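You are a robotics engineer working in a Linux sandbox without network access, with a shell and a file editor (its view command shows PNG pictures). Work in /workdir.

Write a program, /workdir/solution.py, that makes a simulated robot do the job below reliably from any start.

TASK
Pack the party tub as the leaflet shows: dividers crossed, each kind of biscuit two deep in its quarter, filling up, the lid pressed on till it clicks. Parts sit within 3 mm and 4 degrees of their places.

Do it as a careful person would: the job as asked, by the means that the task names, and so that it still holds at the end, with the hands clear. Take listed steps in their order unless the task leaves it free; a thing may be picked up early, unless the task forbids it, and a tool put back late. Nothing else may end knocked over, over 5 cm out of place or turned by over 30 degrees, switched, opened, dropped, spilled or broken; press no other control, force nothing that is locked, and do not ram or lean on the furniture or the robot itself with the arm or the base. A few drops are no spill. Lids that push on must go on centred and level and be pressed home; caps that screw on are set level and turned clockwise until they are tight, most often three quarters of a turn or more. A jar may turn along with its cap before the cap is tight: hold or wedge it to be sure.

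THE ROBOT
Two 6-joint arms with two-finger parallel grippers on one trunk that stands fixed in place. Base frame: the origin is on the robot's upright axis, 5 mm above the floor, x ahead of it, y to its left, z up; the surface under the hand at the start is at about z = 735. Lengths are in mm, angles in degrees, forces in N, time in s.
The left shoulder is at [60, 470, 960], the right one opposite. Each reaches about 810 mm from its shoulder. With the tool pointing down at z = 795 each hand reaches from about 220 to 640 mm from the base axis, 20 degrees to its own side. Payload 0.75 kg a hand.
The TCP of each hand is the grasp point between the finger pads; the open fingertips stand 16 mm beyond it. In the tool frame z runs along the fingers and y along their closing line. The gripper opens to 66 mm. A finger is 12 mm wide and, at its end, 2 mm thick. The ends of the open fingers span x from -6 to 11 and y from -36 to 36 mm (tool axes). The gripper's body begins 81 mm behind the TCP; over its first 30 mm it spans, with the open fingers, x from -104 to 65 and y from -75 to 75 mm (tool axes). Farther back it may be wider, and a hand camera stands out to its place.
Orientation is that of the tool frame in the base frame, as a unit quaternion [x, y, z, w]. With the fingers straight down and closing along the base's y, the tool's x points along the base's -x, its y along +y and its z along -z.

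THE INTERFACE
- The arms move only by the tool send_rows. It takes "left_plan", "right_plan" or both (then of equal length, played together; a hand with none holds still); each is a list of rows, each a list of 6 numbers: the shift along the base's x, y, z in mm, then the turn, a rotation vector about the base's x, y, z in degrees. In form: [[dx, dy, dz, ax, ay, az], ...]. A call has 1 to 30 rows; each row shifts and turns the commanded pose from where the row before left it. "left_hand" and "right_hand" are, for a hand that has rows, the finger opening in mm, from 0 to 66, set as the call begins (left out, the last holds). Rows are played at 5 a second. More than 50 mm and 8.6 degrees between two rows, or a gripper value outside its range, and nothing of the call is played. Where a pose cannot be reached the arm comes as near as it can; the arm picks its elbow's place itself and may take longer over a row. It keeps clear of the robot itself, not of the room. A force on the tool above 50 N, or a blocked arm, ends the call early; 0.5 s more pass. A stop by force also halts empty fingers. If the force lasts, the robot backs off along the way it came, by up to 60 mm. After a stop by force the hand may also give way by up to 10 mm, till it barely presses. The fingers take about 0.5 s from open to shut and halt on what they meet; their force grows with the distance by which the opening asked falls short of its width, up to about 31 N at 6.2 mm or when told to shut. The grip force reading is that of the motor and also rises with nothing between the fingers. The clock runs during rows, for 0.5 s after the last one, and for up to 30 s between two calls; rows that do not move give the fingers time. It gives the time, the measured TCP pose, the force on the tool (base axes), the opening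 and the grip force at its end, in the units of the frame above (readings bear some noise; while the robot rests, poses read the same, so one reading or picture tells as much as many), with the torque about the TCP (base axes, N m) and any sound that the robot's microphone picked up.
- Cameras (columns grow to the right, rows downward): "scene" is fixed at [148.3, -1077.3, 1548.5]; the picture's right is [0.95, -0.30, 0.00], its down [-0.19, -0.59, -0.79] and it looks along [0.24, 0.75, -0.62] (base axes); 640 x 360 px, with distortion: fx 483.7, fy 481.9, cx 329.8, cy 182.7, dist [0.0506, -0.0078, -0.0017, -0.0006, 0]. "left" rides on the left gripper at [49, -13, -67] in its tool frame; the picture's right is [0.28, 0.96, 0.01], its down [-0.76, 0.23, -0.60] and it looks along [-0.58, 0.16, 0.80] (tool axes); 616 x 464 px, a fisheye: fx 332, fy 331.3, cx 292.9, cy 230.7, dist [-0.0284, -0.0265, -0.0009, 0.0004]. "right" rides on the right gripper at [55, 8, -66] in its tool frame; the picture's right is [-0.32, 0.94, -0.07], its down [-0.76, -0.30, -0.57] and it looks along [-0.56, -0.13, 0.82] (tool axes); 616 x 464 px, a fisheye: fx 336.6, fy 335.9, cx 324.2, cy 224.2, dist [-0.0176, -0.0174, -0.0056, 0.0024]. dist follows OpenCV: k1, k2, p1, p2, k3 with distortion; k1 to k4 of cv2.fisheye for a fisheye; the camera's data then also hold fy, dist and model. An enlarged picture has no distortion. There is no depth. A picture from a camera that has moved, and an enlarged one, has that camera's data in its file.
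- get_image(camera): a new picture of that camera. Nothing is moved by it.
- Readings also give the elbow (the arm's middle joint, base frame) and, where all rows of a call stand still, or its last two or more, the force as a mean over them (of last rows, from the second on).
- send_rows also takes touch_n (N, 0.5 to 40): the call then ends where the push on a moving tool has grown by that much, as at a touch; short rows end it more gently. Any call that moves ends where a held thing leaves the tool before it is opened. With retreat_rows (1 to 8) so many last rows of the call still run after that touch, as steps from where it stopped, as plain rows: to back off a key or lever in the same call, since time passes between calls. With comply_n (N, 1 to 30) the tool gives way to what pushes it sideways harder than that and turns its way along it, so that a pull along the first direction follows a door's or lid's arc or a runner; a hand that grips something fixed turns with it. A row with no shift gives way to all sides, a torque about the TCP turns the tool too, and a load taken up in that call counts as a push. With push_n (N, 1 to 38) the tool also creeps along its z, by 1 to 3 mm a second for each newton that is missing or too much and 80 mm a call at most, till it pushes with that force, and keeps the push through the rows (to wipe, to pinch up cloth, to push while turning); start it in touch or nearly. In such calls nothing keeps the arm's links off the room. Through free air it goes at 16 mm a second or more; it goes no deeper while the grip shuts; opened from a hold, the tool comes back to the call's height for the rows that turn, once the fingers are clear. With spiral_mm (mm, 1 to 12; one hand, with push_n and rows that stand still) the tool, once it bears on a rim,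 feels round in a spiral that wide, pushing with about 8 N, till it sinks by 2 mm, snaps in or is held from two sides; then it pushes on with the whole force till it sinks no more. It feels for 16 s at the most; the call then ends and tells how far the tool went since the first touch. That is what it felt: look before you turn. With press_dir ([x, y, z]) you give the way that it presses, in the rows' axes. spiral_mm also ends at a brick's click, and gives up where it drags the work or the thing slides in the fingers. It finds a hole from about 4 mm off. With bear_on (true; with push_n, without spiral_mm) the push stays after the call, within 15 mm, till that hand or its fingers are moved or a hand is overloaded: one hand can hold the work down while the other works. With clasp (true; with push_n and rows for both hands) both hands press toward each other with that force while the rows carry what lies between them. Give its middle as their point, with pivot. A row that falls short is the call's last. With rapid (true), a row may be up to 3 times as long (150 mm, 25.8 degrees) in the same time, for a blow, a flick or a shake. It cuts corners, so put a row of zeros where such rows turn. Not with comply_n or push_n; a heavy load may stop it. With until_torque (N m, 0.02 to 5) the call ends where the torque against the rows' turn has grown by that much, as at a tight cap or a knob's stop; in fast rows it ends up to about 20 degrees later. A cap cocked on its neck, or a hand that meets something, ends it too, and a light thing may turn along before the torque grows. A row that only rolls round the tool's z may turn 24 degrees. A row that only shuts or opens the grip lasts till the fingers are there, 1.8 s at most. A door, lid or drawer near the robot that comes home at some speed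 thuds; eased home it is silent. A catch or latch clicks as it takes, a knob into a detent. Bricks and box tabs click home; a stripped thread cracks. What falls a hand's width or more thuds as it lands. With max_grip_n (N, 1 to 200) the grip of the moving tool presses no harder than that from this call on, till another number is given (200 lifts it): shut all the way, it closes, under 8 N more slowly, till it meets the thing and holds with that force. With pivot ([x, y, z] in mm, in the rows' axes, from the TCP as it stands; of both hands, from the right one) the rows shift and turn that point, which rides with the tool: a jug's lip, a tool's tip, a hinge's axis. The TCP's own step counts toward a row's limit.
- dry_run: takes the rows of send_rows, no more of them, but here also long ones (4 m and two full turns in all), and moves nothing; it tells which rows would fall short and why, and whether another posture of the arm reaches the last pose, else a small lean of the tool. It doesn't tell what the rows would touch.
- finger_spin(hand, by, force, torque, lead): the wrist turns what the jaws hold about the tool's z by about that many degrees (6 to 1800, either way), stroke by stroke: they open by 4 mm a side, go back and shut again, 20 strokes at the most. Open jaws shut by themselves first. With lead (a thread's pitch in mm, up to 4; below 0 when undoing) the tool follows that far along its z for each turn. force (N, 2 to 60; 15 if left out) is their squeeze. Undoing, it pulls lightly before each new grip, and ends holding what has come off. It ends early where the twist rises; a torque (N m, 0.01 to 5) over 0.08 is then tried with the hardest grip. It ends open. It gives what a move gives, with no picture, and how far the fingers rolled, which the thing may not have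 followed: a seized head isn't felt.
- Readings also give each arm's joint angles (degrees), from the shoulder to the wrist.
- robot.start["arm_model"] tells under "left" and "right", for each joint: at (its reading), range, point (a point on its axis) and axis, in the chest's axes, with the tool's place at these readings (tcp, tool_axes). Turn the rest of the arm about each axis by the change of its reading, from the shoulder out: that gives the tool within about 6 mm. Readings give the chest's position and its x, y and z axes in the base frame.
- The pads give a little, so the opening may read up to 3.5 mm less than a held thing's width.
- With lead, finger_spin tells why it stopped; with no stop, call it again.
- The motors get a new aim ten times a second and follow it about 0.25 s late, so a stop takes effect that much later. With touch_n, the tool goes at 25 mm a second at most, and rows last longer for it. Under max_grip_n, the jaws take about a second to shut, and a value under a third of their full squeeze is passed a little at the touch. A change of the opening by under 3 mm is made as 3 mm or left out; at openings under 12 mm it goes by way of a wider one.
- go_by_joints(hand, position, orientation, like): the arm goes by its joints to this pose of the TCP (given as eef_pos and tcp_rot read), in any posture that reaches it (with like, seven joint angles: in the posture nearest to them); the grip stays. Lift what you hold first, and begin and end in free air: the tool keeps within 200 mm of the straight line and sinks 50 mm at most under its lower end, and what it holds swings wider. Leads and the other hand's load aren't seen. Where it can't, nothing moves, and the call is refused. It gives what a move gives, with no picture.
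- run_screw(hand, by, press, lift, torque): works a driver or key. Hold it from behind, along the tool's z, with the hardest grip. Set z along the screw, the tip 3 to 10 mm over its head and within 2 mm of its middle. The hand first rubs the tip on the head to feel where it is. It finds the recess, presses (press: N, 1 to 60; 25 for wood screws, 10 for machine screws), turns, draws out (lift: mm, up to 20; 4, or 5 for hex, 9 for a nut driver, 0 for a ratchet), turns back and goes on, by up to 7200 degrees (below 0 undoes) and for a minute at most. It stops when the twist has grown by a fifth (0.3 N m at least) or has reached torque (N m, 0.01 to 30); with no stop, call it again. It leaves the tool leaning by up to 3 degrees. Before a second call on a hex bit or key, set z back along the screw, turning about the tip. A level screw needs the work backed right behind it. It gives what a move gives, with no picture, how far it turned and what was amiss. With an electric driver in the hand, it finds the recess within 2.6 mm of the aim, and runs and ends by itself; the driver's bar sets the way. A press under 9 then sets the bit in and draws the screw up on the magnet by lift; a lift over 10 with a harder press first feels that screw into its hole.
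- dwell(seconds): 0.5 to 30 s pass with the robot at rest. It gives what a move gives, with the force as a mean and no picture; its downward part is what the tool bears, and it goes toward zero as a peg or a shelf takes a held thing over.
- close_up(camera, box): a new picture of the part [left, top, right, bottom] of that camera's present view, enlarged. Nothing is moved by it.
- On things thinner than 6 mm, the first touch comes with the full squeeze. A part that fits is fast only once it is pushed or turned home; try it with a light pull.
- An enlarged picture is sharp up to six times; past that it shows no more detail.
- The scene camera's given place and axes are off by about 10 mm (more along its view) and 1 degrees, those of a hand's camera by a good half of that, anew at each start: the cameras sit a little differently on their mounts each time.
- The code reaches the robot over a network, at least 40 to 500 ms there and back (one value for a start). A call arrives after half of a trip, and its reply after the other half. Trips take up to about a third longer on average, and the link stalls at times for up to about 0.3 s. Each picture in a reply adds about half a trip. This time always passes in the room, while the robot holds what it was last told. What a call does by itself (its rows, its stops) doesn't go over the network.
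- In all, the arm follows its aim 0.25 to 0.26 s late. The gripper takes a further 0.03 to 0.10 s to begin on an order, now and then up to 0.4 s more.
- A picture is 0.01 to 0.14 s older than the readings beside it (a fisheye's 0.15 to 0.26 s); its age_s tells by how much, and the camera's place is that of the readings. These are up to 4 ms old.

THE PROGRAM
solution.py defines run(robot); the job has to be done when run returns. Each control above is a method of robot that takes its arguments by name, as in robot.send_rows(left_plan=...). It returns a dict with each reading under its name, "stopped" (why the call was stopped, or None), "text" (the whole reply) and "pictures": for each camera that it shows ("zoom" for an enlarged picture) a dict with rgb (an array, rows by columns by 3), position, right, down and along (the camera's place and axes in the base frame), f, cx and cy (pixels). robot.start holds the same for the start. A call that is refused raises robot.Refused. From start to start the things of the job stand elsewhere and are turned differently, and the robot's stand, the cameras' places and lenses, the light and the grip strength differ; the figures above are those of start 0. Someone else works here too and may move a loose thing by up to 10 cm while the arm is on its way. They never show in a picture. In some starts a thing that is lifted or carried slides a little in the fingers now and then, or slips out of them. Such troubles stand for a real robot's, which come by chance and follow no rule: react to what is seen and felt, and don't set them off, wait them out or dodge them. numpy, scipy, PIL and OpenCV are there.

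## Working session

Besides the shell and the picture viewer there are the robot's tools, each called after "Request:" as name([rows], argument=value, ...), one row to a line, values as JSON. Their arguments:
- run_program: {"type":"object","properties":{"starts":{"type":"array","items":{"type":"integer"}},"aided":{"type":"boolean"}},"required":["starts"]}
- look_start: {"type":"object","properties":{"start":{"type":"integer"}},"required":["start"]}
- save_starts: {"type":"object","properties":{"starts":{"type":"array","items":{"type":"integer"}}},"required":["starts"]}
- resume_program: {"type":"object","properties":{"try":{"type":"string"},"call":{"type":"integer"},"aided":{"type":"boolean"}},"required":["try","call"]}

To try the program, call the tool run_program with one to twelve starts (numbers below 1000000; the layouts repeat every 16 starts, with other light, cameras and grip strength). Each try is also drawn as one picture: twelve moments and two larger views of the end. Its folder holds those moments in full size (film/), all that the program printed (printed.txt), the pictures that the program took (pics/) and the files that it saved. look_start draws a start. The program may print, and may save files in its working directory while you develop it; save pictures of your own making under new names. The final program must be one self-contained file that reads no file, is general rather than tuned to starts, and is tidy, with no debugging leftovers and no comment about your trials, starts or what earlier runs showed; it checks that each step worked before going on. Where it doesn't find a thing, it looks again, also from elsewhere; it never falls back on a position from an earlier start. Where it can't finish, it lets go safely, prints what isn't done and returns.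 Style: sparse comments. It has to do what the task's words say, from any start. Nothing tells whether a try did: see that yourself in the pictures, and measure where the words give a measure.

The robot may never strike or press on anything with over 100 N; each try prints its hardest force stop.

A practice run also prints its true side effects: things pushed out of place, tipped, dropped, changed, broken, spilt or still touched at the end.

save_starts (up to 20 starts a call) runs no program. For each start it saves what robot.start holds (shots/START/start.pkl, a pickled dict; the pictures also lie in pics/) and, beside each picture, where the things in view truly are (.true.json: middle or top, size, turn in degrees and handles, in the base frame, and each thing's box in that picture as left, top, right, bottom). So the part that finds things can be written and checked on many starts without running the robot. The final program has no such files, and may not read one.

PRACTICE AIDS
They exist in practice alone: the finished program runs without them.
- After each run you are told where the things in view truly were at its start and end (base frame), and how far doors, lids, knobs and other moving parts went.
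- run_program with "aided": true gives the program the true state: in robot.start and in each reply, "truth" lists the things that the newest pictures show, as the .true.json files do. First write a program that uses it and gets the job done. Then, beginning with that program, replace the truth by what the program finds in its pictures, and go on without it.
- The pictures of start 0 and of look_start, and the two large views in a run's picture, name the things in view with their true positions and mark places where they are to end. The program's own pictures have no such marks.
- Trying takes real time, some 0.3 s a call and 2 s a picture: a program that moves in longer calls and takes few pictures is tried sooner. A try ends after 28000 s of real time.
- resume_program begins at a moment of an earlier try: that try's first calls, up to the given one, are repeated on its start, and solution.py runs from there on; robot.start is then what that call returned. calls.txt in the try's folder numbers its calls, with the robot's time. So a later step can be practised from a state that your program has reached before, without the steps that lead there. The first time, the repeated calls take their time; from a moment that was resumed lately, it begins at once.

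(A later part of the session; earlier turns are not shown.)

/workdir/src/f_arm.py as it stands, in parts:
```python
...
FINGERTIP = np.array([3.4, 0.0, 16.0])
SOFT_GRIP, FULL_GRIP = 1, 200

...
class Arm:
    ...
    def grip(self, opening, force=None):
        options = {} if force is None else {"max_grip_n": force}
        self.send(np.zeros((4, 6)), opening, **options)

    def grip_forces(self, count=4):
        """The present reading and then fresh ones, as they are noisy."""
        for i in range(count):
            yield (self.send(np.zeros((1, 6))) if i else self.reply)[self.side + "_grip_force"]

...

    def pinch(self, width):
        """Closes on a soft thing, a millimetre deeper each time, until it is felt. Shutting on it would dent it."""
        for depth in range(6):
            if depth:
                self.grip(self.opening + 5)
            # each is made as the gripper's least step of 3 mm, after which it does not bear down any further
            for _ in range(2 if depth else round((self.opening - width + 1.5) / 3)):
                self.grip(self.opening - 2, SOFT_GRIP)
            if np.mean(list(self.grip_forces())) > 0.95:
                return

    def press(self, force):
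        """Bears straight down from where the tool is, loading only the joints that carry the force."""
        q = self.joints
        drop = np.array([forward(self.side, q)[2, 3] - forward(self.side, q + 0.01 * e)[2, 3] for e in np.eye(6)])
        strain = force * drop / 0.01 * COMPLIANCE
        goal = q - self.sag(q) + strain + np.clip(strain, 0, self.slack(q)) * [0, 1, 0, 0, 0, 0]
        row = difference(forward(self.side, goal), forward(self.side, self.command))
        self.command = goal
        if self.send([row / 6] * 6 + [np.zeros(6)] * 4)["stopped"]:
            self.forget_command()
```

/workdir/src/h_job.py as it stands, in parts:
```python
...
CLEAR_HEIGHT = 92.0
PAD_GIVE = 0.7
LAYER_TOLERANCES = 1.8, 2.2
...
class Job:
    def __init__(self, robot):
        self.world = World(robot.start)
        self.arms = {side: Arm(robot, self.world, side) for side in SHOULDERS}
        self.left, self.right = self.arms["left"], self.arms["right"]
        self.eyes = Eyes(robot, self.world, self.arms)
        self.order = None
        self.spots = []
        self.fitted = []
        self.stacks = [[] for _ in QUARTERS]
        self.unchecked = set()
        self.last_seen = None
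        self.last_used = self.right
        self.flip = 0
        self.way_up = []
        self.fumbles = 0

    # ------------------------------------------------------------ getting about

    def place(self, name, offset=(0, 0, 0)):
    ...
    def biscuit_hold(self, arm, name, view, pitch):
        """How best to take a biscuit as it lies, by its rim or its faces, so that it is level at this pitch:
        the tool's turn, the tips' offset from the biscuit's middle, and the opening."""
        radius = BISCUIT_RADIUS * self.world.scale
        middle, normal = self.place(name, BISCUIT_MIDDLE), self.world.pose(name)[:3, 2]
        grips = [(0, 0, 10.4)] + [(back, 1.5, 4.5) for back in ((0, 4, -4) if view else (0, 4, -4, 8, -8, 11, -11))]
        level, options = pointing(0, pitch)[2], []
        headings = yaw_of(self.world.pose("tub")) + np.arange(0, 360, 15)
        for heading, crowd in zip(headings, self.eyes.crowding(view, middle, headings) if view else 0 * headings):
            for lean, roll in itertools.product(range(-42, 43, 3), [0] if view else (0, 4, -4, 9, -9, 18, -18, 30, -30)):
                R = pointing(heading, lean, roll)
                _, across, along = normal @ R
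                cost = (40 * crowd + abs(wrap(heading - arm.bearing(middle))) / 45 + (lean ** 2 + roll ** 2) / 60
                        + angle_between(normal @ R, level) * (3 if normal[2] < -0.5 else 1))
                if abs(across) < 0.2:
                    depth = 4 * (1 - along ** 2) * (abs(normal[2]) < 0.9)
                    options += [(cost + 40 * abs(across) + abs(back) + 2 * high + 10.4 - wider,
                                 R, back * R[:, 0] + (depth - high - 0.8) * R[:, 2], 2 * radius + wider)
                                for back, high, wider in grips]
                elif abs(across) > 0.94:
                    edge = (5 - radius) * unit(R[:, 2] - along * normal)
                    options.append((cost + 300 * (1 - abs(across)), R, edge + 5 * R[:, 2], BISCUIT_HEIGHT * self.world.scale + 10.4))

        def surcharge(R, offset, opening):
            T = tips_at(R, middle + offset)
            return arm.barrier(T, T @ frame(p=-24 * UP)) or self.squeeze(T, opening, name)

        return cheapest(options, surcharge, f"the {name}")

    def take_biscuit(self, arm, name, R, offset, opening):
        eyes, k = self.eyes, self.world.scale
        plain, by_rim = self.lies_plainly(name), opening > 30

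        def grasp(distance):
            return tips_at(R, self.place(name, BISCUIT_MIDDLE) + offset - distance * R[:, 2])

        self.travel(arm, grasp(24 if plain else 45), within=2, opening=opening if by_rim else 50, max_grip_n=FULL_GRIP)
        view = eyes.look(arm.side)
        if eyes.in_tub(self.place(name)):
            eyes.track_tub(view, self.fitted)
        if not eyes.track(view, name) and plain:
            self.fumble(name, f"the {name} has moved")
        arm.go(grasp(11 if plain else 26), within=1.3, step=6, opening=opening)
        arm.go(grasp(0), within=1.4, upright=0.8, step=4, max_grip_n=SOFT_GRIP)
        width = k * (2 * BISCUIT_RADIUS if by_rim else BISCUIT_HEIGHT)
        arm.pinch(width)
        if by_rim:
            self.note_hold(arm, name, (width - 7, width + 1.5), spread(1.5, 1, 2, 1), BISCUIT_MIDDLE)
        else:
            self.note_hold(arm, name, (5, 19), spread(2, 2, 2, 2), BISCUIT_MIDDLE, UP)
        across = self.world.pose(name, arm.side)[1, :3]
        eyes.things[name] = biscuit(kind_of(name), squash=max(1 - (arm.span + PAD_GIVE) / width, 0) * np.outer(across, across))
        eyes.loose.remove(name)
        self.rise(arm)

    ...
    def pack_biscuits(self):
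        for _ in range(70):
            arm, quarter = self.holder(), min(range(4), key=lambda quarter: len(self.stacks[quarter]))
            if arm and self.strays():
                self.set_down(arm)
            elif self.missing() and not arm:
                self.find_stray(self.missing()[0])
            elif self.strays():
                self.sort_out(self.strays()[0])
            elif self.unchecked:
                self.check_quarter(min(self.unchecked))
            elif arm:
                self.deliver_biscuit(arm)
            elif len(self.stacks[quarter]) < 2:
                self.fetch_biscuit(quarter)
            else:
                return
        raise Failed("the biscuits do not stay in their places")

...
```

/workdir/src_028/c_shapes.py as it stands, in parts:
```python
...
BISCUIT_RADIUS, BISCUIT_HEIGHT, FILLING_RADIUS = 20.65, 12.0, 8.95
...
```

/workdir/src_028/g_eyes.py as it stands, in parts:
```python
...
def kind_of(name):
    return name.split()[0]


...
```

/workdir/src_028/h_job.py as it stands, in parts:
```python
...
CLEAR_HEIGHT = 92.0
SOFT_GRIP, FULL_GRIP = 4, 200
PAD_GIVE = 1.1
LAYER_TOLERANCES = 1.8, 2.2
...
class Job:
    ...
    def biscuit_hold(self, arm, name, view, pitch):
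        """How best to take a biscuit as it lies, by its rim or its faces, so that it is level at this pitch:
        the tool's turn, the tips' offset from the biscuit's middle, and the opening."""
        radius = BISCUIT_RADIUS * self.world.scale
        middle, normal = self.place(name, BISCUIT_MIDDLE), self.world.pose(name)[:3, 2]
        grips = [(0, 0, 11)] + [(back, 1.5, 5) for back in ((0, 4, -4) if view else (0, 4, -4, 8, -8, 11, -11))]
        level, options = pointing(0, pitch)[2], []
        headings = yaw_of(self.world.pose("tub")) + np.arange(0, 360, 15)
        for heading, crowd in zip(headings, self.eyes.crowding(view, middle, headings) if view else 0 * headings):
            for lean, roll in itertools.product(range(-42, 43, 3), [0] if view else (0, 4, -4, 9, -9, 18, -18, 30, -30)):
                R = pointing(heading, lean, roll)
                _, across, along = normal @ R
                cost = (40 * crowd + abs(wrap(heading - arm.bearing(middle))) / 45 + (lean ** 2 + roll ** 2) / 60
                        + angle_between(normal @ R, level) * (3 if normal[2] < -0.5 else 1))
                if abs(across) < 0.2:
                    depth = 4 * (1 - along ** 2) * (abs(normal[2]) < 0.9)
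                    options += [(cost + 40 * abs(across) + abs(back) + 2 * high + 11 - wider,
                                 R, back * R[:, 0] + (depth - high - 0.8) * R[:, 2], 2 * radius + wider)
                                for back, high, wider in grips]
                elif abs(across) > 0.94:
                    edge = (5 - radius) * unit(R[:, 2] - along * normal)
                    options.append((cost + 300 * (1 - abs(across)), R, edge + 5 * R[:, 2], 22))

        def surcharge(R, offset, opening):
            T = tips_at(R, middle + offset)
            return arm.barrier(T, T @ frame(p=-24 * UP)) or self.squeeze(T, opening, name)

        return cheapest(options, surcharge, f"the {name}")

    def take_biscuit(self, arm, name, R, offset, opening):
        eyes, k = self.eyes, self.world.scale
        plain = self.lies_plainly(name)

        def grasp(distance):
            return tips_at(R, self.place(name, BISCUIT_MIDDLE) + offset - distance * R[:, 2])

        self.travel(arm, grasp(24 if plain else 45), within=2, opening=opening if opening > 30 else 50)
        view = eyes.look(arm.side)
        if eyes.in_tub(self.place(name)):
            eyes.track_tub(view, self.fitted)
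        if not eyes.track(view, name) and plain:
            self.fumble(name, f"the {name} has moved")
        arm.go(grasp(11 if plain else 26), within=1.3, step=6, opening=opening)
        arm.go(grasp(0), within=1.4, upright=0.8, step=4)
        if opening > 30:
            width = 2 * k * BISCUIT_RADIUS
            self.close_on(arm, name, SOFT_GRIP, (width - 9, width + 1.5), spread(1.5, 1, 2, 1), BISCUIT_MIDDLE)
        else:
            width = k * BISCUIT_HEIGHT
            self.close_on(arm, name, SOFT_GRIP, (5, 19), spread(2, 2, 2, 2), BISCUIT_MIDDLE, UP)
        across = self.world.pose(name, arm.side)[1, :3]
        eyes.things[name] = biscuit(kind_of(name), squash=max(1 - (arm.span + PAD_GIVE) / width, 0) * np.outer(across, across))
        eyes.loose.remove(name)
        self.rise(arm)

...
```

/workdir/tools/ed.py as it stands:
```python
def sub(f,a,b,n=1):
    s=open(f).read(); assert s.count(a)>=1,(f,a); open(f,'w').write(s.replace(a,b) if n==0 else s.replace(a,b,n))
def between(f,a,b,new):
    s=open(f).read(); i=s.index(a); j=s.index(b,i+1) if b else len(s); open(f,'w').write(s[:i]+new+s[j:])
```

Request:
resume_program(try="024_start37", call=135)

```text
start 37: the program ran to its end; ended at 897 s after 332 calls; force stops 0; side effects: none; picture: runs/033_start37/film.png
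truly, at the start (base frame, mm): party tub middle [420.0, -34.0, 763.0], turned -67.0 degrees; tub divider middle [434.0, -371.0, 764.0], turned -173.0 degrees; tub divider middle [434.0, -406.0, 764.0], turned -167.0 degrees; pandan biscuit middle [316.0, 181.0, 750.0], turned -135.0 degrees; pandan biscuit middle [292.0, 311.0, 750.0], turned 0.0 degrees; chocolate biscuit middle [249.0, 150.0, 750.0], turned -97.0 degrees; chocolate biscuit middle [319.0, 115.0, 750.0], turned -175.0 degrees; strawberry biscuit middle [233.0, 303.0, 750.0], turned -80.0 degrees; strawberry biscuit middle [309.0, 250.0, 750.0], turned -175.0 degrees; butter biscuit middle [263.0, 99.0, 750.0], turned 115.0 degrees; butter biscuit middle [247.0, 220.0, 750.0], turned 111.0 degrees; tub lid middle [439.0, -258.0, 763.0], turned -80.0 degrees; middle bearing block middle [471.0, 316.0, 762.0], turned -137.0 degrees; lower bearing block middle [395.0, 375.0, 750.0], turned -31.0 degrees; upper bearing block middle [514.0, 382.0, 761.0], turned -131.0 degrees; biscuit tray middle [281.0, 198.0, 746.0], turned -82.0 degrees
truly, at the end (base frame, mm): party tub middle [418.0, -34.0, 763.0], turned -67.0 degrees; tub divider middle [418.0, -34.0, 761.0], turned -67.0 degrees; tub divider middle [418.0, -34.0, 761.0], turned 23.0 degrees; pandan biscuit middle [328.0, 175.0, 750.0], turned -136.0 degrees; pandan biscuit middle [302.0, 305.0, 750.0], turned -7.0 degrees; chocolate biscuit middle [261.0, 144.0, 750.0], turned -97.0 degrees; chocolate biscuit middle [353.0, 96.0, 750.0], turned -174.0 degrees; strawberry biscuit middle [245.0, 294.0, 750.0], turned -89.0 degrees; strawberry biscuit middle [316.0, 236.0, 750.0], turned 179.0 degrees; butter biscuit middle [370.0, -14.0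, 750.0], turned -170.0 degrees; butter biscuit middle [259.0, 212.0, 750.0], turned 109.0 degrees; tub lid middle [439.0, -258.0, 763.0], turned -80.0 degrees; lower bearing block middle [404.0, 459.0, 750.0], turned -81.0 degrees; lower bearing block middle [395.0, 375.0, 750.0], turned -31.0 degrees; middle bearing block middle [477.0, 454.0, 762.0], turned -78.0 degrees; upper bearing block middle [514.0, 382.0, 761.0], turned -131.0 degrees
[79] 1.7>1.2/0.8 1.2>1.2/0.7 1.2>0.7/1.0 1.9>1.5/1.0 1.5>1.2/0.9 1.2>0.9/0.3 1.9>1.7/0.8 1.7>1.2/0.9 2.2>1.9/1.1
[79] 1.9>1.7/0.6 2.7>2.2/1.5 2.2>1.7/0.9 1.7>1.5/0.8 1.5>1.2/0.6 1.2>1.2/0.3
[161] 1.2>0.9/0.6 1.9>1.7/1.4 1.5>1.2/1.1 1.2>0.9/0.9 1.2>1.2/0.4 1.7>1.2/1.5 1.7>1.2/0.8 0.9>0.5/0.9 1.9>1.7/0.9
[161] 2.2>1.7/2.0 2.2>1.7/1.0 1.7>1.5/0.7 2.5>2.2/1.2 1.2>0.9/0.4 1.9>1.7/0.8
[245] 1.7>0.7/2.2 1.7>0.7/2.8 1.7>0.7/2.8 1.7>0.7/2.8 1.7>0.7/2.6 1.7>0.7/2.6 1.7>0.7/2.9 1.7>0.7/2.5 1.7>0.7/2.5
[245] 1.7>0.9/2.5 1.9>0.9/2.6 1.9>0.9/2.7 1.9>0.9/2.9 1.9>0.9/2.2 1.9>0.9/2.5
[330] 1.9>0.7/3.5 1.9>0.7/3.1 1.7>0.7/2.8 1.7>0.7/2.5 1.7>0.7/2.5 1.9>0.7/3.0 1.7>0.7/3.0 1.7>0.7/2.8 2.7>1.2/4.8
[330] 2.5>1.2/3.8 1.9>0.7/3.3 1.7>0.7/2.8 1.7>0.7/2.7 1.7>0.9/2.4 1.9>0.9/2.5
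```

```bash
cd /workdir && python3 - <<'E'
import sys; sys.path.insert(0,'tools')
from ed import *
f='src/f_arm.py'
sub(f,'SOFT_GRIP, FULL_GRIP = 1, 200','SOFT_GRIP, FULL_GRIP = 4, 200')
between(f,'    def pinch(','    def press(','''    def pinch(self, width):
        """Closes on a very soft thing by position, a millimetre deeper each time, until it is felt."""
        for depth in np.arange(1.8, 5):
            if self.opening < width + 2:
                self.grip(width + 4.5, FULL_GRIP)
            self.grip(width - depth + 3, FULL_GRIP)
            # this is made as the gripper's least step of 3 mm, so it has no cause to bear down further
            self.grip(self.opening - 2.05)
            if np.mean(list(self.grip_forces())) > 0.9:
                return

''')
f='src/h_job.py'
sub(f,'PAD_GIVE = 0.7','PAD_GIVE = 1.1')
between(f,'''        width = k * (2 * BISCUIT_RADIUS if by_rim''','''        if by_rim:
            self.note_hold''','''        width = k * (2 * BISCUIT_RADIUS if by_rim else BISCUIT_HEIGHT)
        if by_rim and kind_of(name) == "strawberry":
            arm.pinch(width)
        else:
            arm.grip(0, SOFT_GRIP)
''')
sub(f,'(width - 7, width + 1.5)','(width - 8, width + 1.5)')
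sub(f,'grips = [(0, 0, 10.4)] + [(back, 1.5, 4.5) for','grips = [(0, 0, 11)] + [(back, 1.5, 5) for')
sub(f,'2 * high + 10.4 - wider,','2 * high + 11 - wider,')
sub(f,'edge + 5 * R[:, 2], BISCUIT_HEIGHT * self.world.scale + 10.4))','edge + 5 * R[:, 2], 22))')
sub(f,', step=4, max_grip_n=SOFT_GRIP)',', step=4)')
E
grep -n "opening=0\|opening=20\|opening=46\|grip(" src/h_job.py; tools/tr.sh 024_start48 196 212 | cut -c1-170
```

```text
201:            arm.grip(max(arm.opening, widths[1]) + 4)
223:        arm.grip(opening)
352:        self.travel(arm, grasp(30), within=2, opening=20)
360:        arm.grip(0, FULL_GRIP)
491:            arm.grip(0, SOFT_GRIP)
544:        giver.grip(giver.opening + 10)
683:        self.travel(arm, shifted(T, 45 * UP), opening=0)
761:        self.travel(arm, grasp(40), within=2, opening=46)
766:        arm.grip(0, FULL_GRIP)
806:        self.travel(arm, tips_at(R, knob + 25 * UP), opening=0)

[197] == fetch_biscuit 2
[200] fit right chocolate 2 n42/42 1.00 s 0.5 =>  [-0.2 -0.6 -0.8 0.0 0.3 0.0] k 0.954
[200] fit right butter 4 n24/26 0.92 s 1.2 =>  [ 0.2 -0.6 -1.2 -0.0 -0.4 0.2] k 0.954
[200] fit right pandan 8 n40/42 0.95 s 1.0 =>  [ 0.3 -0.0 0.3 0.2 -0.0 0.1] k 0.954
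[200] fit right chocolate 3 n36/42 0.86 s 0.6 =>  [-0.4 0.0 0.1 0.1 -0.0 0.1] k 0.954
[200] fit right pandan 1 n42/42 1.00 s 0.2 =>  [-0.1 0.0 0.0 0.0 0.0 -0.0] k 0.954
[200] fit right strawberry 7 n42/42 1.00 s 0.6 =>  [-0.0 -0.0 0.1 -0.0 -0.1 -0.2] k 0.954
[200] notice_biscuits -> ['chocolate 2', 'butter 4', 'pandan 8', 'chocolate 3', 'pandan 1', 'strawberry 7']
[200] == take_biscuit right chocolate 2
[201] go right calls 1 err [ 0.4 -0.6 -0.2 -0.2 -0.1 0.2] F [1.42, 2.49, 4.2]
[202] fit right chocolate 2 n42/42 1.00 s 0.4 =>  [ 0.3 -0.1 0.1 0.0 0.2 0.0] k 0.954
[203] go right calls 1 err [-0.3 -0.9 -0.6 -0.2 -0.0 0.1] F [0.32, 0.56, 4.35]
[205] go right calls 2 err [-0.0 -0.6 1.6 -0.2 -0.1 -0.1] F [2.43, 5.53, -7.11]
[205] close_on chocolate 2 tips in thing [-0.0 -0.6 8.1] pitch 0
[205] == close_on right chocolate 2 4
[206] grip (0, 4) {} -> 0.0 1.8
[207] grip (np.float64(44.90009009343544),) {} -> 44.5 0.0
[207] == note_loss chocolate 2
[207] !! pack thes: the fingers missed the chocolate 2
[207] == recover
[208] == pack_biscuits
[208] == find_stray chocolate
[212] fit left tub n50/63 0.79 s 0.7 =>  [-0.4 0.9 -0.3 -0.1 -0.0 -0.1] k 0.954 =>  [-0.0 0.1 0.1 -0.2 -0.2 -0.1] k 0.954
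[212] notice_biscuits -> ['chocolate 9']
[212] == fetch_biscuit 2
```

```bash
cd /workdir && python3 - <<'E'
import sys; sys.path.insert(0,'tools')
from ed import *
f='src/h_job.py'
sub(f,'''        self.fumbles = 0

''','''        self.fumbles = 0
        self.packing_steps = iter(range(140))

''')
sub(f,'for _ in range(70):','for _ in self.packing_steps:')
E
tools/build.sh dev/trace.py; cat tools/score.py
```

```text
2353 solution.py
# score.py run... : end state from the newest truth in each aided log, and what was placed when
import sys,pickle,numpy as np
def rz(a): a=np.radians(a); return np.array([[np.cos(a),-np.sin(a)],[np.sin(a),np.cos(a)]])
def state(T):
    tub=[t for t in T if t['name']=='party tub']
    if not tub: return ''
    tub=tub[0]; k=tub['size'][0]/160; yaw=(tub['yaw']+45)%90-45; out=[]
    for t in T:
        p=(np.array(t['centre'][:2])-tub['centre'][:2])@rz(yaw); z=t['foot_top_z'][0]-tub['foot_top_z'][0]
        if abs(p).max()>90 or t is tub: continue
        if t['name'].endswith(' biscuit'): e=p-np.sign(p)*39.4*k; out.append(f"{t['name'][:2]}{'FB'[int(p[0]>0)]}{'RL'[int(p[1]>0)]} z{z:.0f} ({e[0]:.1f},{e[1]:.1f}){'!' if np.hypot(*e)>2.7 else ''}"+(f" tilt{t['tilt']}" if t['tilt']>1 else ''))
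        elif 'divider' in t['name'] or 'lid' in t['name']: out.append(f"{t['name'][4:7]} z{z:.0f} ({p[0]:.1f},{p[1]:.1f}) y{(t['yaw']-yaw+45)%90-45:.0f} t{t['tilt']}")
    return '; '.join(out)
if __name__=='__main__':
    for run in sys.argv[1:]:
        L=pickle.load(open(f'/workdir/runs/{run}/log.pkl','rb'))
        T=[r['truth'] for _,_,r in L if r.get('truth') and r.get('pictures') and any(t['name']=='party tub' for t in r['truth'])]
        print(run,state(T[-1]))
```

Request:
run_program(starts=[37,56,34,52], aided=true)

```text
start 37: the program ran to its end; ended at 1011 s after 446 calls; force stops 0; side effects: none; picture: runs/034_start37/film.png
truly, at the start (base frame, mm): party tub middle [420.0, -34.0, 763.0], turned -67.0 degrees; tub divider middle [434.0, -371.0, 764.0], turned -173.0 degrees; tub divider middle [434.0, -406.0, 764.0], turned -167.0 degrees; pandan biscuit middle [316.0, 181.0, 750.0], turned -135.0 degrees; pandan biscuit middle [292.0, 311.0, 750.0], turned 0.0 degrees; chocolate biscuit middle [249.0, 150.0, 750.0], turned -97.0 degrees; chocolate biscuit middle [319.0, 115.0, 750.0], turned -175.0 degrees; strawberry biscuit middle [233.0, 303.0, 750.0], turned -80.0 degrees; strawberry biscuit middle [309.0, 250.0, 750.0], turned -175.0 degrees; butter biscuit middle [263.0, 99.0, 750.0], turned 115.0 degrees; butter biscuit middle [247.0, 220.0, 750.0], turned 111.0 degrees; tub lid middle [439.0, -258.0, 763.0], turned -80.0 degrees; middle bearing block middle [471.0, 316.0, 762.0], turned -137.0 degrees; lower bearing block middle [395.0, 375.0, 750.0], turned -31.0 degrees; upper bearing block middle [514.0, 382.0, 761.0], turned -131.0 degrees; biscuit tray middle [281.0, 198.0, 746.0], turned -82.0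 degrees
truly, at the end (base frame, mm): party tub middle [420.0, -33.0, 763.0], turned -67.0 degrees; tub divider middle [420.0, -33.0, 761.0], turned -67.0 degrees; tub divider middle [420.0, -33.0, 761.0], turned 23.0 degrees; pandan biscuit middle [440.0, 15.0, 762.0], turned -150.0 degrees; pandan biscuit middle [440.0, 14.0, 750.0], turned -30.0 degrees; chocolate biscuit middle [468.0, -53.0, 761.0], turned -35.0 degrees; chocolate biscuit middle [469.0, -52.0, 750.0], turned 139.0 degrees; strawberry biscuit middle [400.0, -81.0, 762.0], turned 11.0 degrees; strawberry biscuit middle [400.0, -81.0, 750.0], turned 112.0 degrees; butter biscuit middle [373.0, -14.0, 750.0], turned -170.0 degrees; butter biscuit middle [373.0, -13.0, 762.0], turned -69.0 degrees; tub lid middle [420.0, -33.0, 794.0], turned -67.0 degrees; lower bearing block middle [404.0, 459.0, 750.0], turned -81.0 degrees; lower bearing block middle [395.0, 375.0, 750.0], turned -31.0 degrees; middle bearing block middle [477.0, 454.0, 762.0], turned -78.0 degrees; upper bearing block middle [514.0, 382.0, 761.0], turned -131.0 degrees

start 56: the program ran to its end; ended at 934 s after 483 calls; force stops 0; side effects: biscuit strawberry broken; picture: runs/034_start56/film.png
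truly, at the start (base frame, mm): party tub middle [472.0, -197.0, 766.0], turned -73.0 degrees; tub divider middle [499.0, -559.0, 767.0], turned 158.0 degrees; tub divider middle [494.0, -627.0, 767.0], turned -178.0 degrees; pandan biscuit middle [355.0, -45.0, 752.0], turned -145.0 degrees; pandan biscuit middle [404.0, 99.0, 752.0], turned -150.0 degrees; chocolate biscuit middle [329.0, 151.0, 752.0], turned -147.0 degrees; chocolate biscuit middle [415.0, 190.0, 752.0], turned 60.0 degrees; strawberry biscuit middle [339.0, 88.0, 752.0], turned 22.0 degrees; strawberry biscuit middle [335.0, 17.0, 752.0], turned 159.0 degrees; butter biscuit middle [425.0, 45.0, 752.0], turned -148.0 degrees; butter biscuit middle [421.0, -45.0, 752.0], turned 81.0 degrees; tub lid middle [477.0, -420.0, 766.0], turned 97.0 degrees; biscuit tray middle [387.0, 68.0, 746.0], turned -86.0 degrees; lower bearing block middle [515.0, 206.0, 750.0], turned -60.0 degrees; lower bearing block middle [496.0, 262.0, 750.0], turned -95.0 degrees; middle bearing block middle [580.0, 178.0, 762.0], turned -49.0 degrees
truly, at the end (base frame, mm): party tub middle [470.0, -197.0, 766.0], turned -73.0 degrees; tub divider middle [470.0, -197.0, 763.0], turned -73.0 degrees; tub divider middle [470.0, -197.0, 763.0], turned -163.0 degrees; pandan biscuit middle [497.0, -146.0, 752.0], turned 111.0 degrees; pandan biscuit middle [498.0, -145.0, 764.0], turned 57.0 degrees; chocolate biscuit middle [521.0, -223.0, 752.0], turned 106.0 degrees; chocolate biscuit middle [522.0, -224.0, 764.0], turned 11.0 degrees; strawberry biscuit middle [442.0, -248.0, 764.0], turned -144.0 degrees; strawberry biscuit middle [443.0, -247.0, 752.0], turned 159.0 degrees; butter biscuit middle [418.0, -170.0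, 764.0], turned 163.0 degrees; butter biscuit middle [419.0, -170.0, 752.0], turned -9.0 degrees; tub lid middle [470.0, -197.0, 800.0], turned 107.0 degrees; lid board middle [487.0, -480.0, 752.0], turned -85.0 degrees; handwheel roller middle [479.0, 667.0, 777.0], turned -70.0 degrees; lower bearing block middle [496.0, 262.0, 750.0], turned -95.0 degrees; roller rest middle [515.0, 697.0, 761.0], turned -70.0 degrees
[398] pack the biscuits: the chocolate biscuit 8 has moved

start 34: the program ran to its end; ended at 671 s after 361 calls; force stops 0; side effects: none; picture: runs/034_start34/film.png
truly, at the start (base frame, mm): party tub middle [314.0, -282.0, 756.0], turned -96.0 degrees; tub divider middle [251.0, -602.0, 758.0], turned 170.0 degrees; tub divider middle [228.0, -672.0, 758.0], turned 171.0 degrees; pandan biscuit middle [259.0, 87.0, 743.0], turned -112.0 degrees; pandan biscuit middle [286.0, 142.0, 743.0], turned -69.0 degrees; chocolate biscuit middle [300.0, 1.0, 743.0], turned -131.0 degrees; chocolate biscuit middle [261.0, -45.0, 743.0], turned -129.0 degrees; strawberry biscuit middle [242.0, 31.0, 743.0], turned 127.0 degrees; strawberry biscuit middle [313.0, 56.0, 743.0], turned -144.0 degrees; butter biscuit middle [353.0, 145.0, 743.0], turned 74.0 degrees; butter biscuit middle [199.0, -48.0, 743.0], turned 100.0 degrees; tub lid middle [252.0, -474.0, 757.0], turned -107.0 degrees; biscuit tray middle [271.0, 53.0, 738.0], turned -112.0 degrees; lid board middle [247.0, -549.0, 743.0], turned -99.0 degrees; lower bearing block middle [417.0, 98.0, 742.0], turned -45.0 degrees; middle bearing block middle [501.0, 119.0, 755.0], turned -96.0 degrees
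truly, at the end (base frame, mm): party tub middle [314.0, -284.0, 756.0], turned -96.0 degrees; tub divider middle [314.0, -284.0, 754.0], turned -96.0 degrees; tub divider middle [314.0, -284.0, 754.0], turned 174.0 degrees; pandan biscuit middle [356.0, -251.0, 743.0], turned 171.0 degrees; pandan biscuit middle [357.0, -250.0, 755.0], turned -90.0 degrees; chocolate biscuit middle [349.0, -328.0, 755.0], turned -130.0 degrees; chocolate biscuit middle [349.0, -327.0, 743.0], turned 156.0 degrees; strawberry biscuit middle [271.0, -318.0, 743.0], turned -39.0 degrees; strawberry biscuit middle [271.0, -319.0, 755.0], turned -100.0 degrees; butter biscuit middle [279.0, -242.0, 755.0], turned -3.0 degrees; butter biscuit middle [279.0, -241.0, 743.0], turned -4.0 degrees; tub lid middle [314.0, -284.0, 789.0], turned -6.0 degrees; lid board middle [247.0, -547.0, 743.0], turned -99.0 degrees; lower bearing block middle [434.0, 239.0, 742.0], turned -59.0 degrees; middle bearing block middle [509.0, 216.0, 755.0], turned -79.0 degrees; party tub leaflet middle [671.0, -240.0, 865.0], turned -97.0 degrees

start 52: the program ran to its end; ended at 856 s after 475 calls; force stops 0; side effects: none; picture: runs/034_start52/film.png
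truly, at the start (base frame, mm): party tub middle [422.0, -43.0, 761.0], turned -99.0 degrees; tub divider middle [411.0, -379.0, 763.0], turned -166.0 degrees; tub divider middle [423.0, -417.0, 763.0], turned -168.0 degrees; chocolate biscuit middle [423.0, 273.0, 749.0], turned -60.0 degrees; chocolate biscuit middle [352.0, 113.0, 749.0], turned -87.0 degrees; pandan biscuit middle [360.0, 262.0, 749.0], turned -174.0 degrees; pandan biscuit middle [435.0, 133.0, 749.0], turned -25.0 degrees; strawberry biscuit middle [354.0, 178.0, 749.0], turned 18.0 degrees; strawberry biscuit middle [459.0, 323.0, 749.0], turned 61.0 degrees; butter biscuit middle [426.0, 186.0, 749.0], turned 48.0 degrees; butter biscuit middle [365.0, 317.0, 749.0], turned -104.0 degrees; tub lid middle [388.0, -271.0, 762.0], turned 23.0 degrees; lower bearing block middle [475.0, 448.0, 748.0], turned -47.0 degrees; lower bearing block middle [543.0, 363.0, 748.0], turned -88.0 degrees; middle bearing block middle [569.0, 430.0, 760.0], turned -115.0 degrees; middle bearing block middle [597.0, 328.0, 760.0], turned -55.0 degrees
truly, at the end (base frame, mm): party tub middle [426.0, -43.0, 761.0], turned -98.0 degrees; tub divider middle [426.0, -43.0, 759.0], turned 82.0 degrees; tub divider middle [426.0, -43.0, 759.0], turned 172.0 degrees; chocolate biscuit middle [468.0, -9.0, 760.0], turned -54.0 degrees; pandan biscuit middle [459.0, -86.0, 760.0], turned -153.0 degrees; pandan biscuit middle [458.0, -84.0, 748.0], turned -81.0 degrees; strawberry biscuit middle [382.0, -74.0, 748.0], turned 26.0 degrees; strawberry biscuit middle [383.0, -76.0, 760.0], turned -35.0 degrees; butter biscuit middle [394.0, -1.0, 760.0], turned 92.0 degrees; tub lid middle [426.0, -43.0, 793.0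], turned 82.0 degrees; lower bearing block middle [475.0, 448.0, 748.0], turned -47.0 degrees; lid board middle [394.0, -314.0, 748.0], turned -76.0 degrees; middle bearing block middle [569.0, 430.0, 760.0], turned -115.0 degrees; lower bearing block middle [543.0, 363.0, 748.0], turned -88.0 degrees; biscuit tray middle [403.0, 224.0, 744.0], turned -91.0 degrees; middle bearing block middle [597.0, 328.0, 760.0], turned -55.0 degrees
[101] pack the biscuits: the butter biscuit 1 has moved
```

```bash
cd /workdir && for s in 56 37 34 52; do echo == $s; awk '/== take_biscuit .* straw/{p=1} p&&/ grip |close_on/{sub(/ +grip/,""); sub(/ +close_on strawberry biscuit/,""); sub(/tips in thing/,""); printf "%s; ",$0} /close_on/{if(p)print ""; p=0}' runs/034_start$s/trace.txt; done; python3 tools/score.py 034_start{37,56,34,52}
```

```text
== 56
[175] 44.4 200 -> 44.1 0.1; [176] 42.1 -> 41.5 2.2; [179] 5  [0.9 0.5 7.0] pitch 0 depth 1.7 F 1.6; [187] 46.5 -> 46.4 0.0; [198] 0.0 4 -> 42.6 4.3; [198]    close_on chocolate biscuit 7  [-0.1  0.9  6.0] pitch 3 depth 0.6 F 4.3; 
[269] 44.4 200 -> 44.9 0.1; [270] 42.9 -> 42.3 0.6; [274] 47.7 200 -> 47.3 0.0; [275] 43.4 200 -> 43.2 0.1; [276] 41.2 -> 40.9 0.0; [280] 47.7 200 -> 48.1 0.1; [281] 42.4 200 -> 42.0 0.0; [282] 40.0 -> 38.9 0.4; [286] 47.7 200 -> 48.1 0.0; [287] 41.4 200 -> 40.9 0.2; [288] 38.9 -> 38.3 0.3; [291] 6  [0.6 1.8 5.8] pitch 15 depth 5.2 F 0.6; [300] 48.3 -> 48.1 0.0; [309] 44.4 200 -> 44.1 0.1; [310] 42.1 -> 41.5 1.5; [313] 6  [-1.3 -1.5  7.7] pitch 0 depth 1.7 F 1.4; [325] 48.5 -> 48.4 0.0; [353] 44.4 200 -> 44.1 0.2; [354] 42.1 -> 41.2 0.8; [358] 47.7 200 -> 47.3 0.1; [359] 43.4 200 -> 43.2 0.1; [360] 41.2 -> 40.9 1.8; [363] 9  [-0.7 -0.6  4.5] pitch 5 depth 2.3 F 1.4; [373] 48.6 -> 48.7 0.1; [384] 0.0 4 -> 42.3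 4.0; [384]    close_on chocolate biscuit 8  [0.1 0.5 6.0] pitch 0 depth 1.0 F 4.0; 
== 37
[133] 39.9 200 -> 40.0 0.0; [134] 38.0 -> 37.2 1.0; [137] 3  [ 0.9 -1.5  6.4] pitch 3 depth 1.5 F 1.0; [144] 47.2 -> 47.2 0.0; [154] 39.8 200 -> 39.8 0.0; [155] 37.8 -> 37.0 0.9; [159] 43.1 200 -> 43.2 0.0; [160] 38.8 200 -> 39.2 0.0; [161] 37.2 -> 36.8 1.6; [164] 3  [ 0.2 -0.5  5.0] pitch 0 depth 1.8 F 1.4; [174] 41.9 -> 41.8 0.0; [190] 0.0 4 -> 37.8 2.8; [190]    close_on chocolate biscuit 2  [0.7 1.2 9.2] pitch 18 depth 0.8 F 2.8; 
[303] 39.8 200 -> 40.0 0.0; [304] 38.0 -> 37.2 0.9; [307] 8  [0.1 0.9 6.0] pitch 3 depth 1.4 F 0.9; [313] 47.2 -> 47.2 0.0; [325] 39.8 200 -> 40.0 0.1; [326] 38.0 -> 37.0 0.7; [330] 43.1 200 -> 43.0 0.0; [331] 38.8 200 -> 39.0 0.1; [332] 37.0 -> 36.5 1.5; [335] 8  [-1.5 -1.0  5.6] pitch 0 depth 2.1 F 1.2; [345] 43.9 -> 43.5 0.1; [357] 0.0 4 -> 38.0 3.0; [357]    close_on chocolate biscuit 7  [-0.7  1.1  5.4] pitch 3 depth 0.6 F 3.0; 
== 34
[132] 42.5 200 -> 42.1 0.1; [133] 40.1 -> 39.5 1.3; [136] 7  [-0.9  0.1  5.8] pitch 0 depth 1.8 F 0.8; [144] 44.6 -> 44.5 0.1; [154] 0.0 4 -> 40.0 4.5; [154]    close_on chocolate biscuit 8  [-0.3 -0.9  5.3] pitch 0 depth 1.3 F 4.5; 
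[251] 42.4 200 -> 42.1 0.0; [252] 40.1 -> 39.8 2.2; [255] 4  [-0.2 -0.6  5.3] pitch 0 depth 1.4 F 1.9; [264] 46.5 -> 46.5 0.0; [278] 0.0 4 -> 39.8 4.7; [278]    close_on chocolate biscuit 2  [-1.5 -0.8  5.9] pitch 0 depth 1.4 F 4.7; 
== 52
[134] 41.2 200 -> 40.9 0.0; [135] 38.9 -> 39.1 2.6; [138] 3  [ 1.2 -1.0  7.2] pitch 3 depth 0.9 F 1.9; [145] 49.1 -> 48.9 0.1; [155] 41.2 200 -> 40.9 0.1; [156] 38.9 -> 38.9 2.2; [159] 3  [0.3 0.3 3.9] pitch 0 depth 1.1 F 2.2; [170] 43.3 -> 42.8 0.0; [183] 0.0 4 -> 39.3 3.3; [183]    close_on pandan biscuit 2  [ 0.2 -0.5  6.6] pitch 3 depth 0.6 F 3.3; 
[269] 41.1 200 -> 40.9 0.1; [270] 38.9 -> 39.1 2.9; [273] 6  [ 1.0 -1.1  7.9] pitch 3 depth 0.8 F 2.8; [282] 49.1 -> 48.9 0.0; [297] 41.1 200 -> 40.9 0.1; [298] 38.9 -> 39.1 3.1; [301] 6  [-0.2  1.9  8.1] pitch 0 depth 0.8 F 2.3; [311] 45.2 -> 44.9 0.0; [319] 41.1 200 -> 40.9 0.1; [320] 38.9 -> 39.1 3.2; [323] 6  [-1.7 -1.2  3.7] pitch 3 depth 0.8 F 2.7; [338] 45.2 -> 44.9 0.0; [346] 41.1 200 -> 40.9 0.1; [347] 38.9 -> 39.1 3.3; [350] 6  [ 0.0 -0.6  5.3] pitch 3 depth 0.8 F 3.2; [362] 45.2 -> 45.1 0.0; [378] 0.0 4 -> 39.5 3.7; [378]    close_on pandan biscuit 8  [ 1.0 -0.5  7.7] pitch 3 depth 0.4 F 3.7; 
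034_start37 div z4 (0.0,0.0) y0 t0; div z4 (0.4,0.9) y0 t180; paBL z15 (-0.7,-0.2); paBL z4 (0.2,-0.6); chBR z14 (-0.2,0.7); chBR z3 (1.1,1.2); stFR z15 (0.2,1.5); stFR z4 (-0.2,0.6); buFL z4 (1.5,-0.2); buFL z15 (1.9,0.8); lid z39 (0.0,0.0) y0 t0
034_start56 div z4 (0.0,0.0) y0 t0; div z4 (0.0,0.0) y0 t180; paBL z4 (-0.9,-0.7); paBL z17 (0.4,-0.1); chBR z4 (-0.4,1.8); chBR z17 (0.2,0.6); stFR z17 (-0.1,1.0); stFR z4 (1.2,1.7); buFL z17 (-0.2,-0.6); buFL z4 (0.7,-0.9); lid z43 (0.0,0.0) y0 t0
034_start34 div z4 (0.0,0.0) y0 t0; div z4 (0.0,0.0) y0 t179; paBL z4 (-1.1,-2.2); paBL z16 (-0.2,-1.1); chBR z16 (0.0,-0.7); chBR z4 (-1.1,0.2); stFR z4 (0.2,1.1); stFR z16 (0.3,0.1); buFL z16 (0.2,-1.3); buFL z4 (0.1,-0.3); lid z41 (0.0,0.0) y0 t0
034_start52 div z4 (1.0,0.1) y0 t0; div z4 (0.0,0.0) y0 t180; chBL z16 (-0.3,1.5); chBL z4 (-0.2,0.5); paBR z16 (1.5,0.3); paBR z4 (-0.8,2.0); stFR z4 (-0.1,1.5); stFR z16 (1.2,-0.4); buFL z4 (-0.5,-0.2); buFL z16 (1.6,-0.9); lid z41 (1.0,0.1) y0 t0
```

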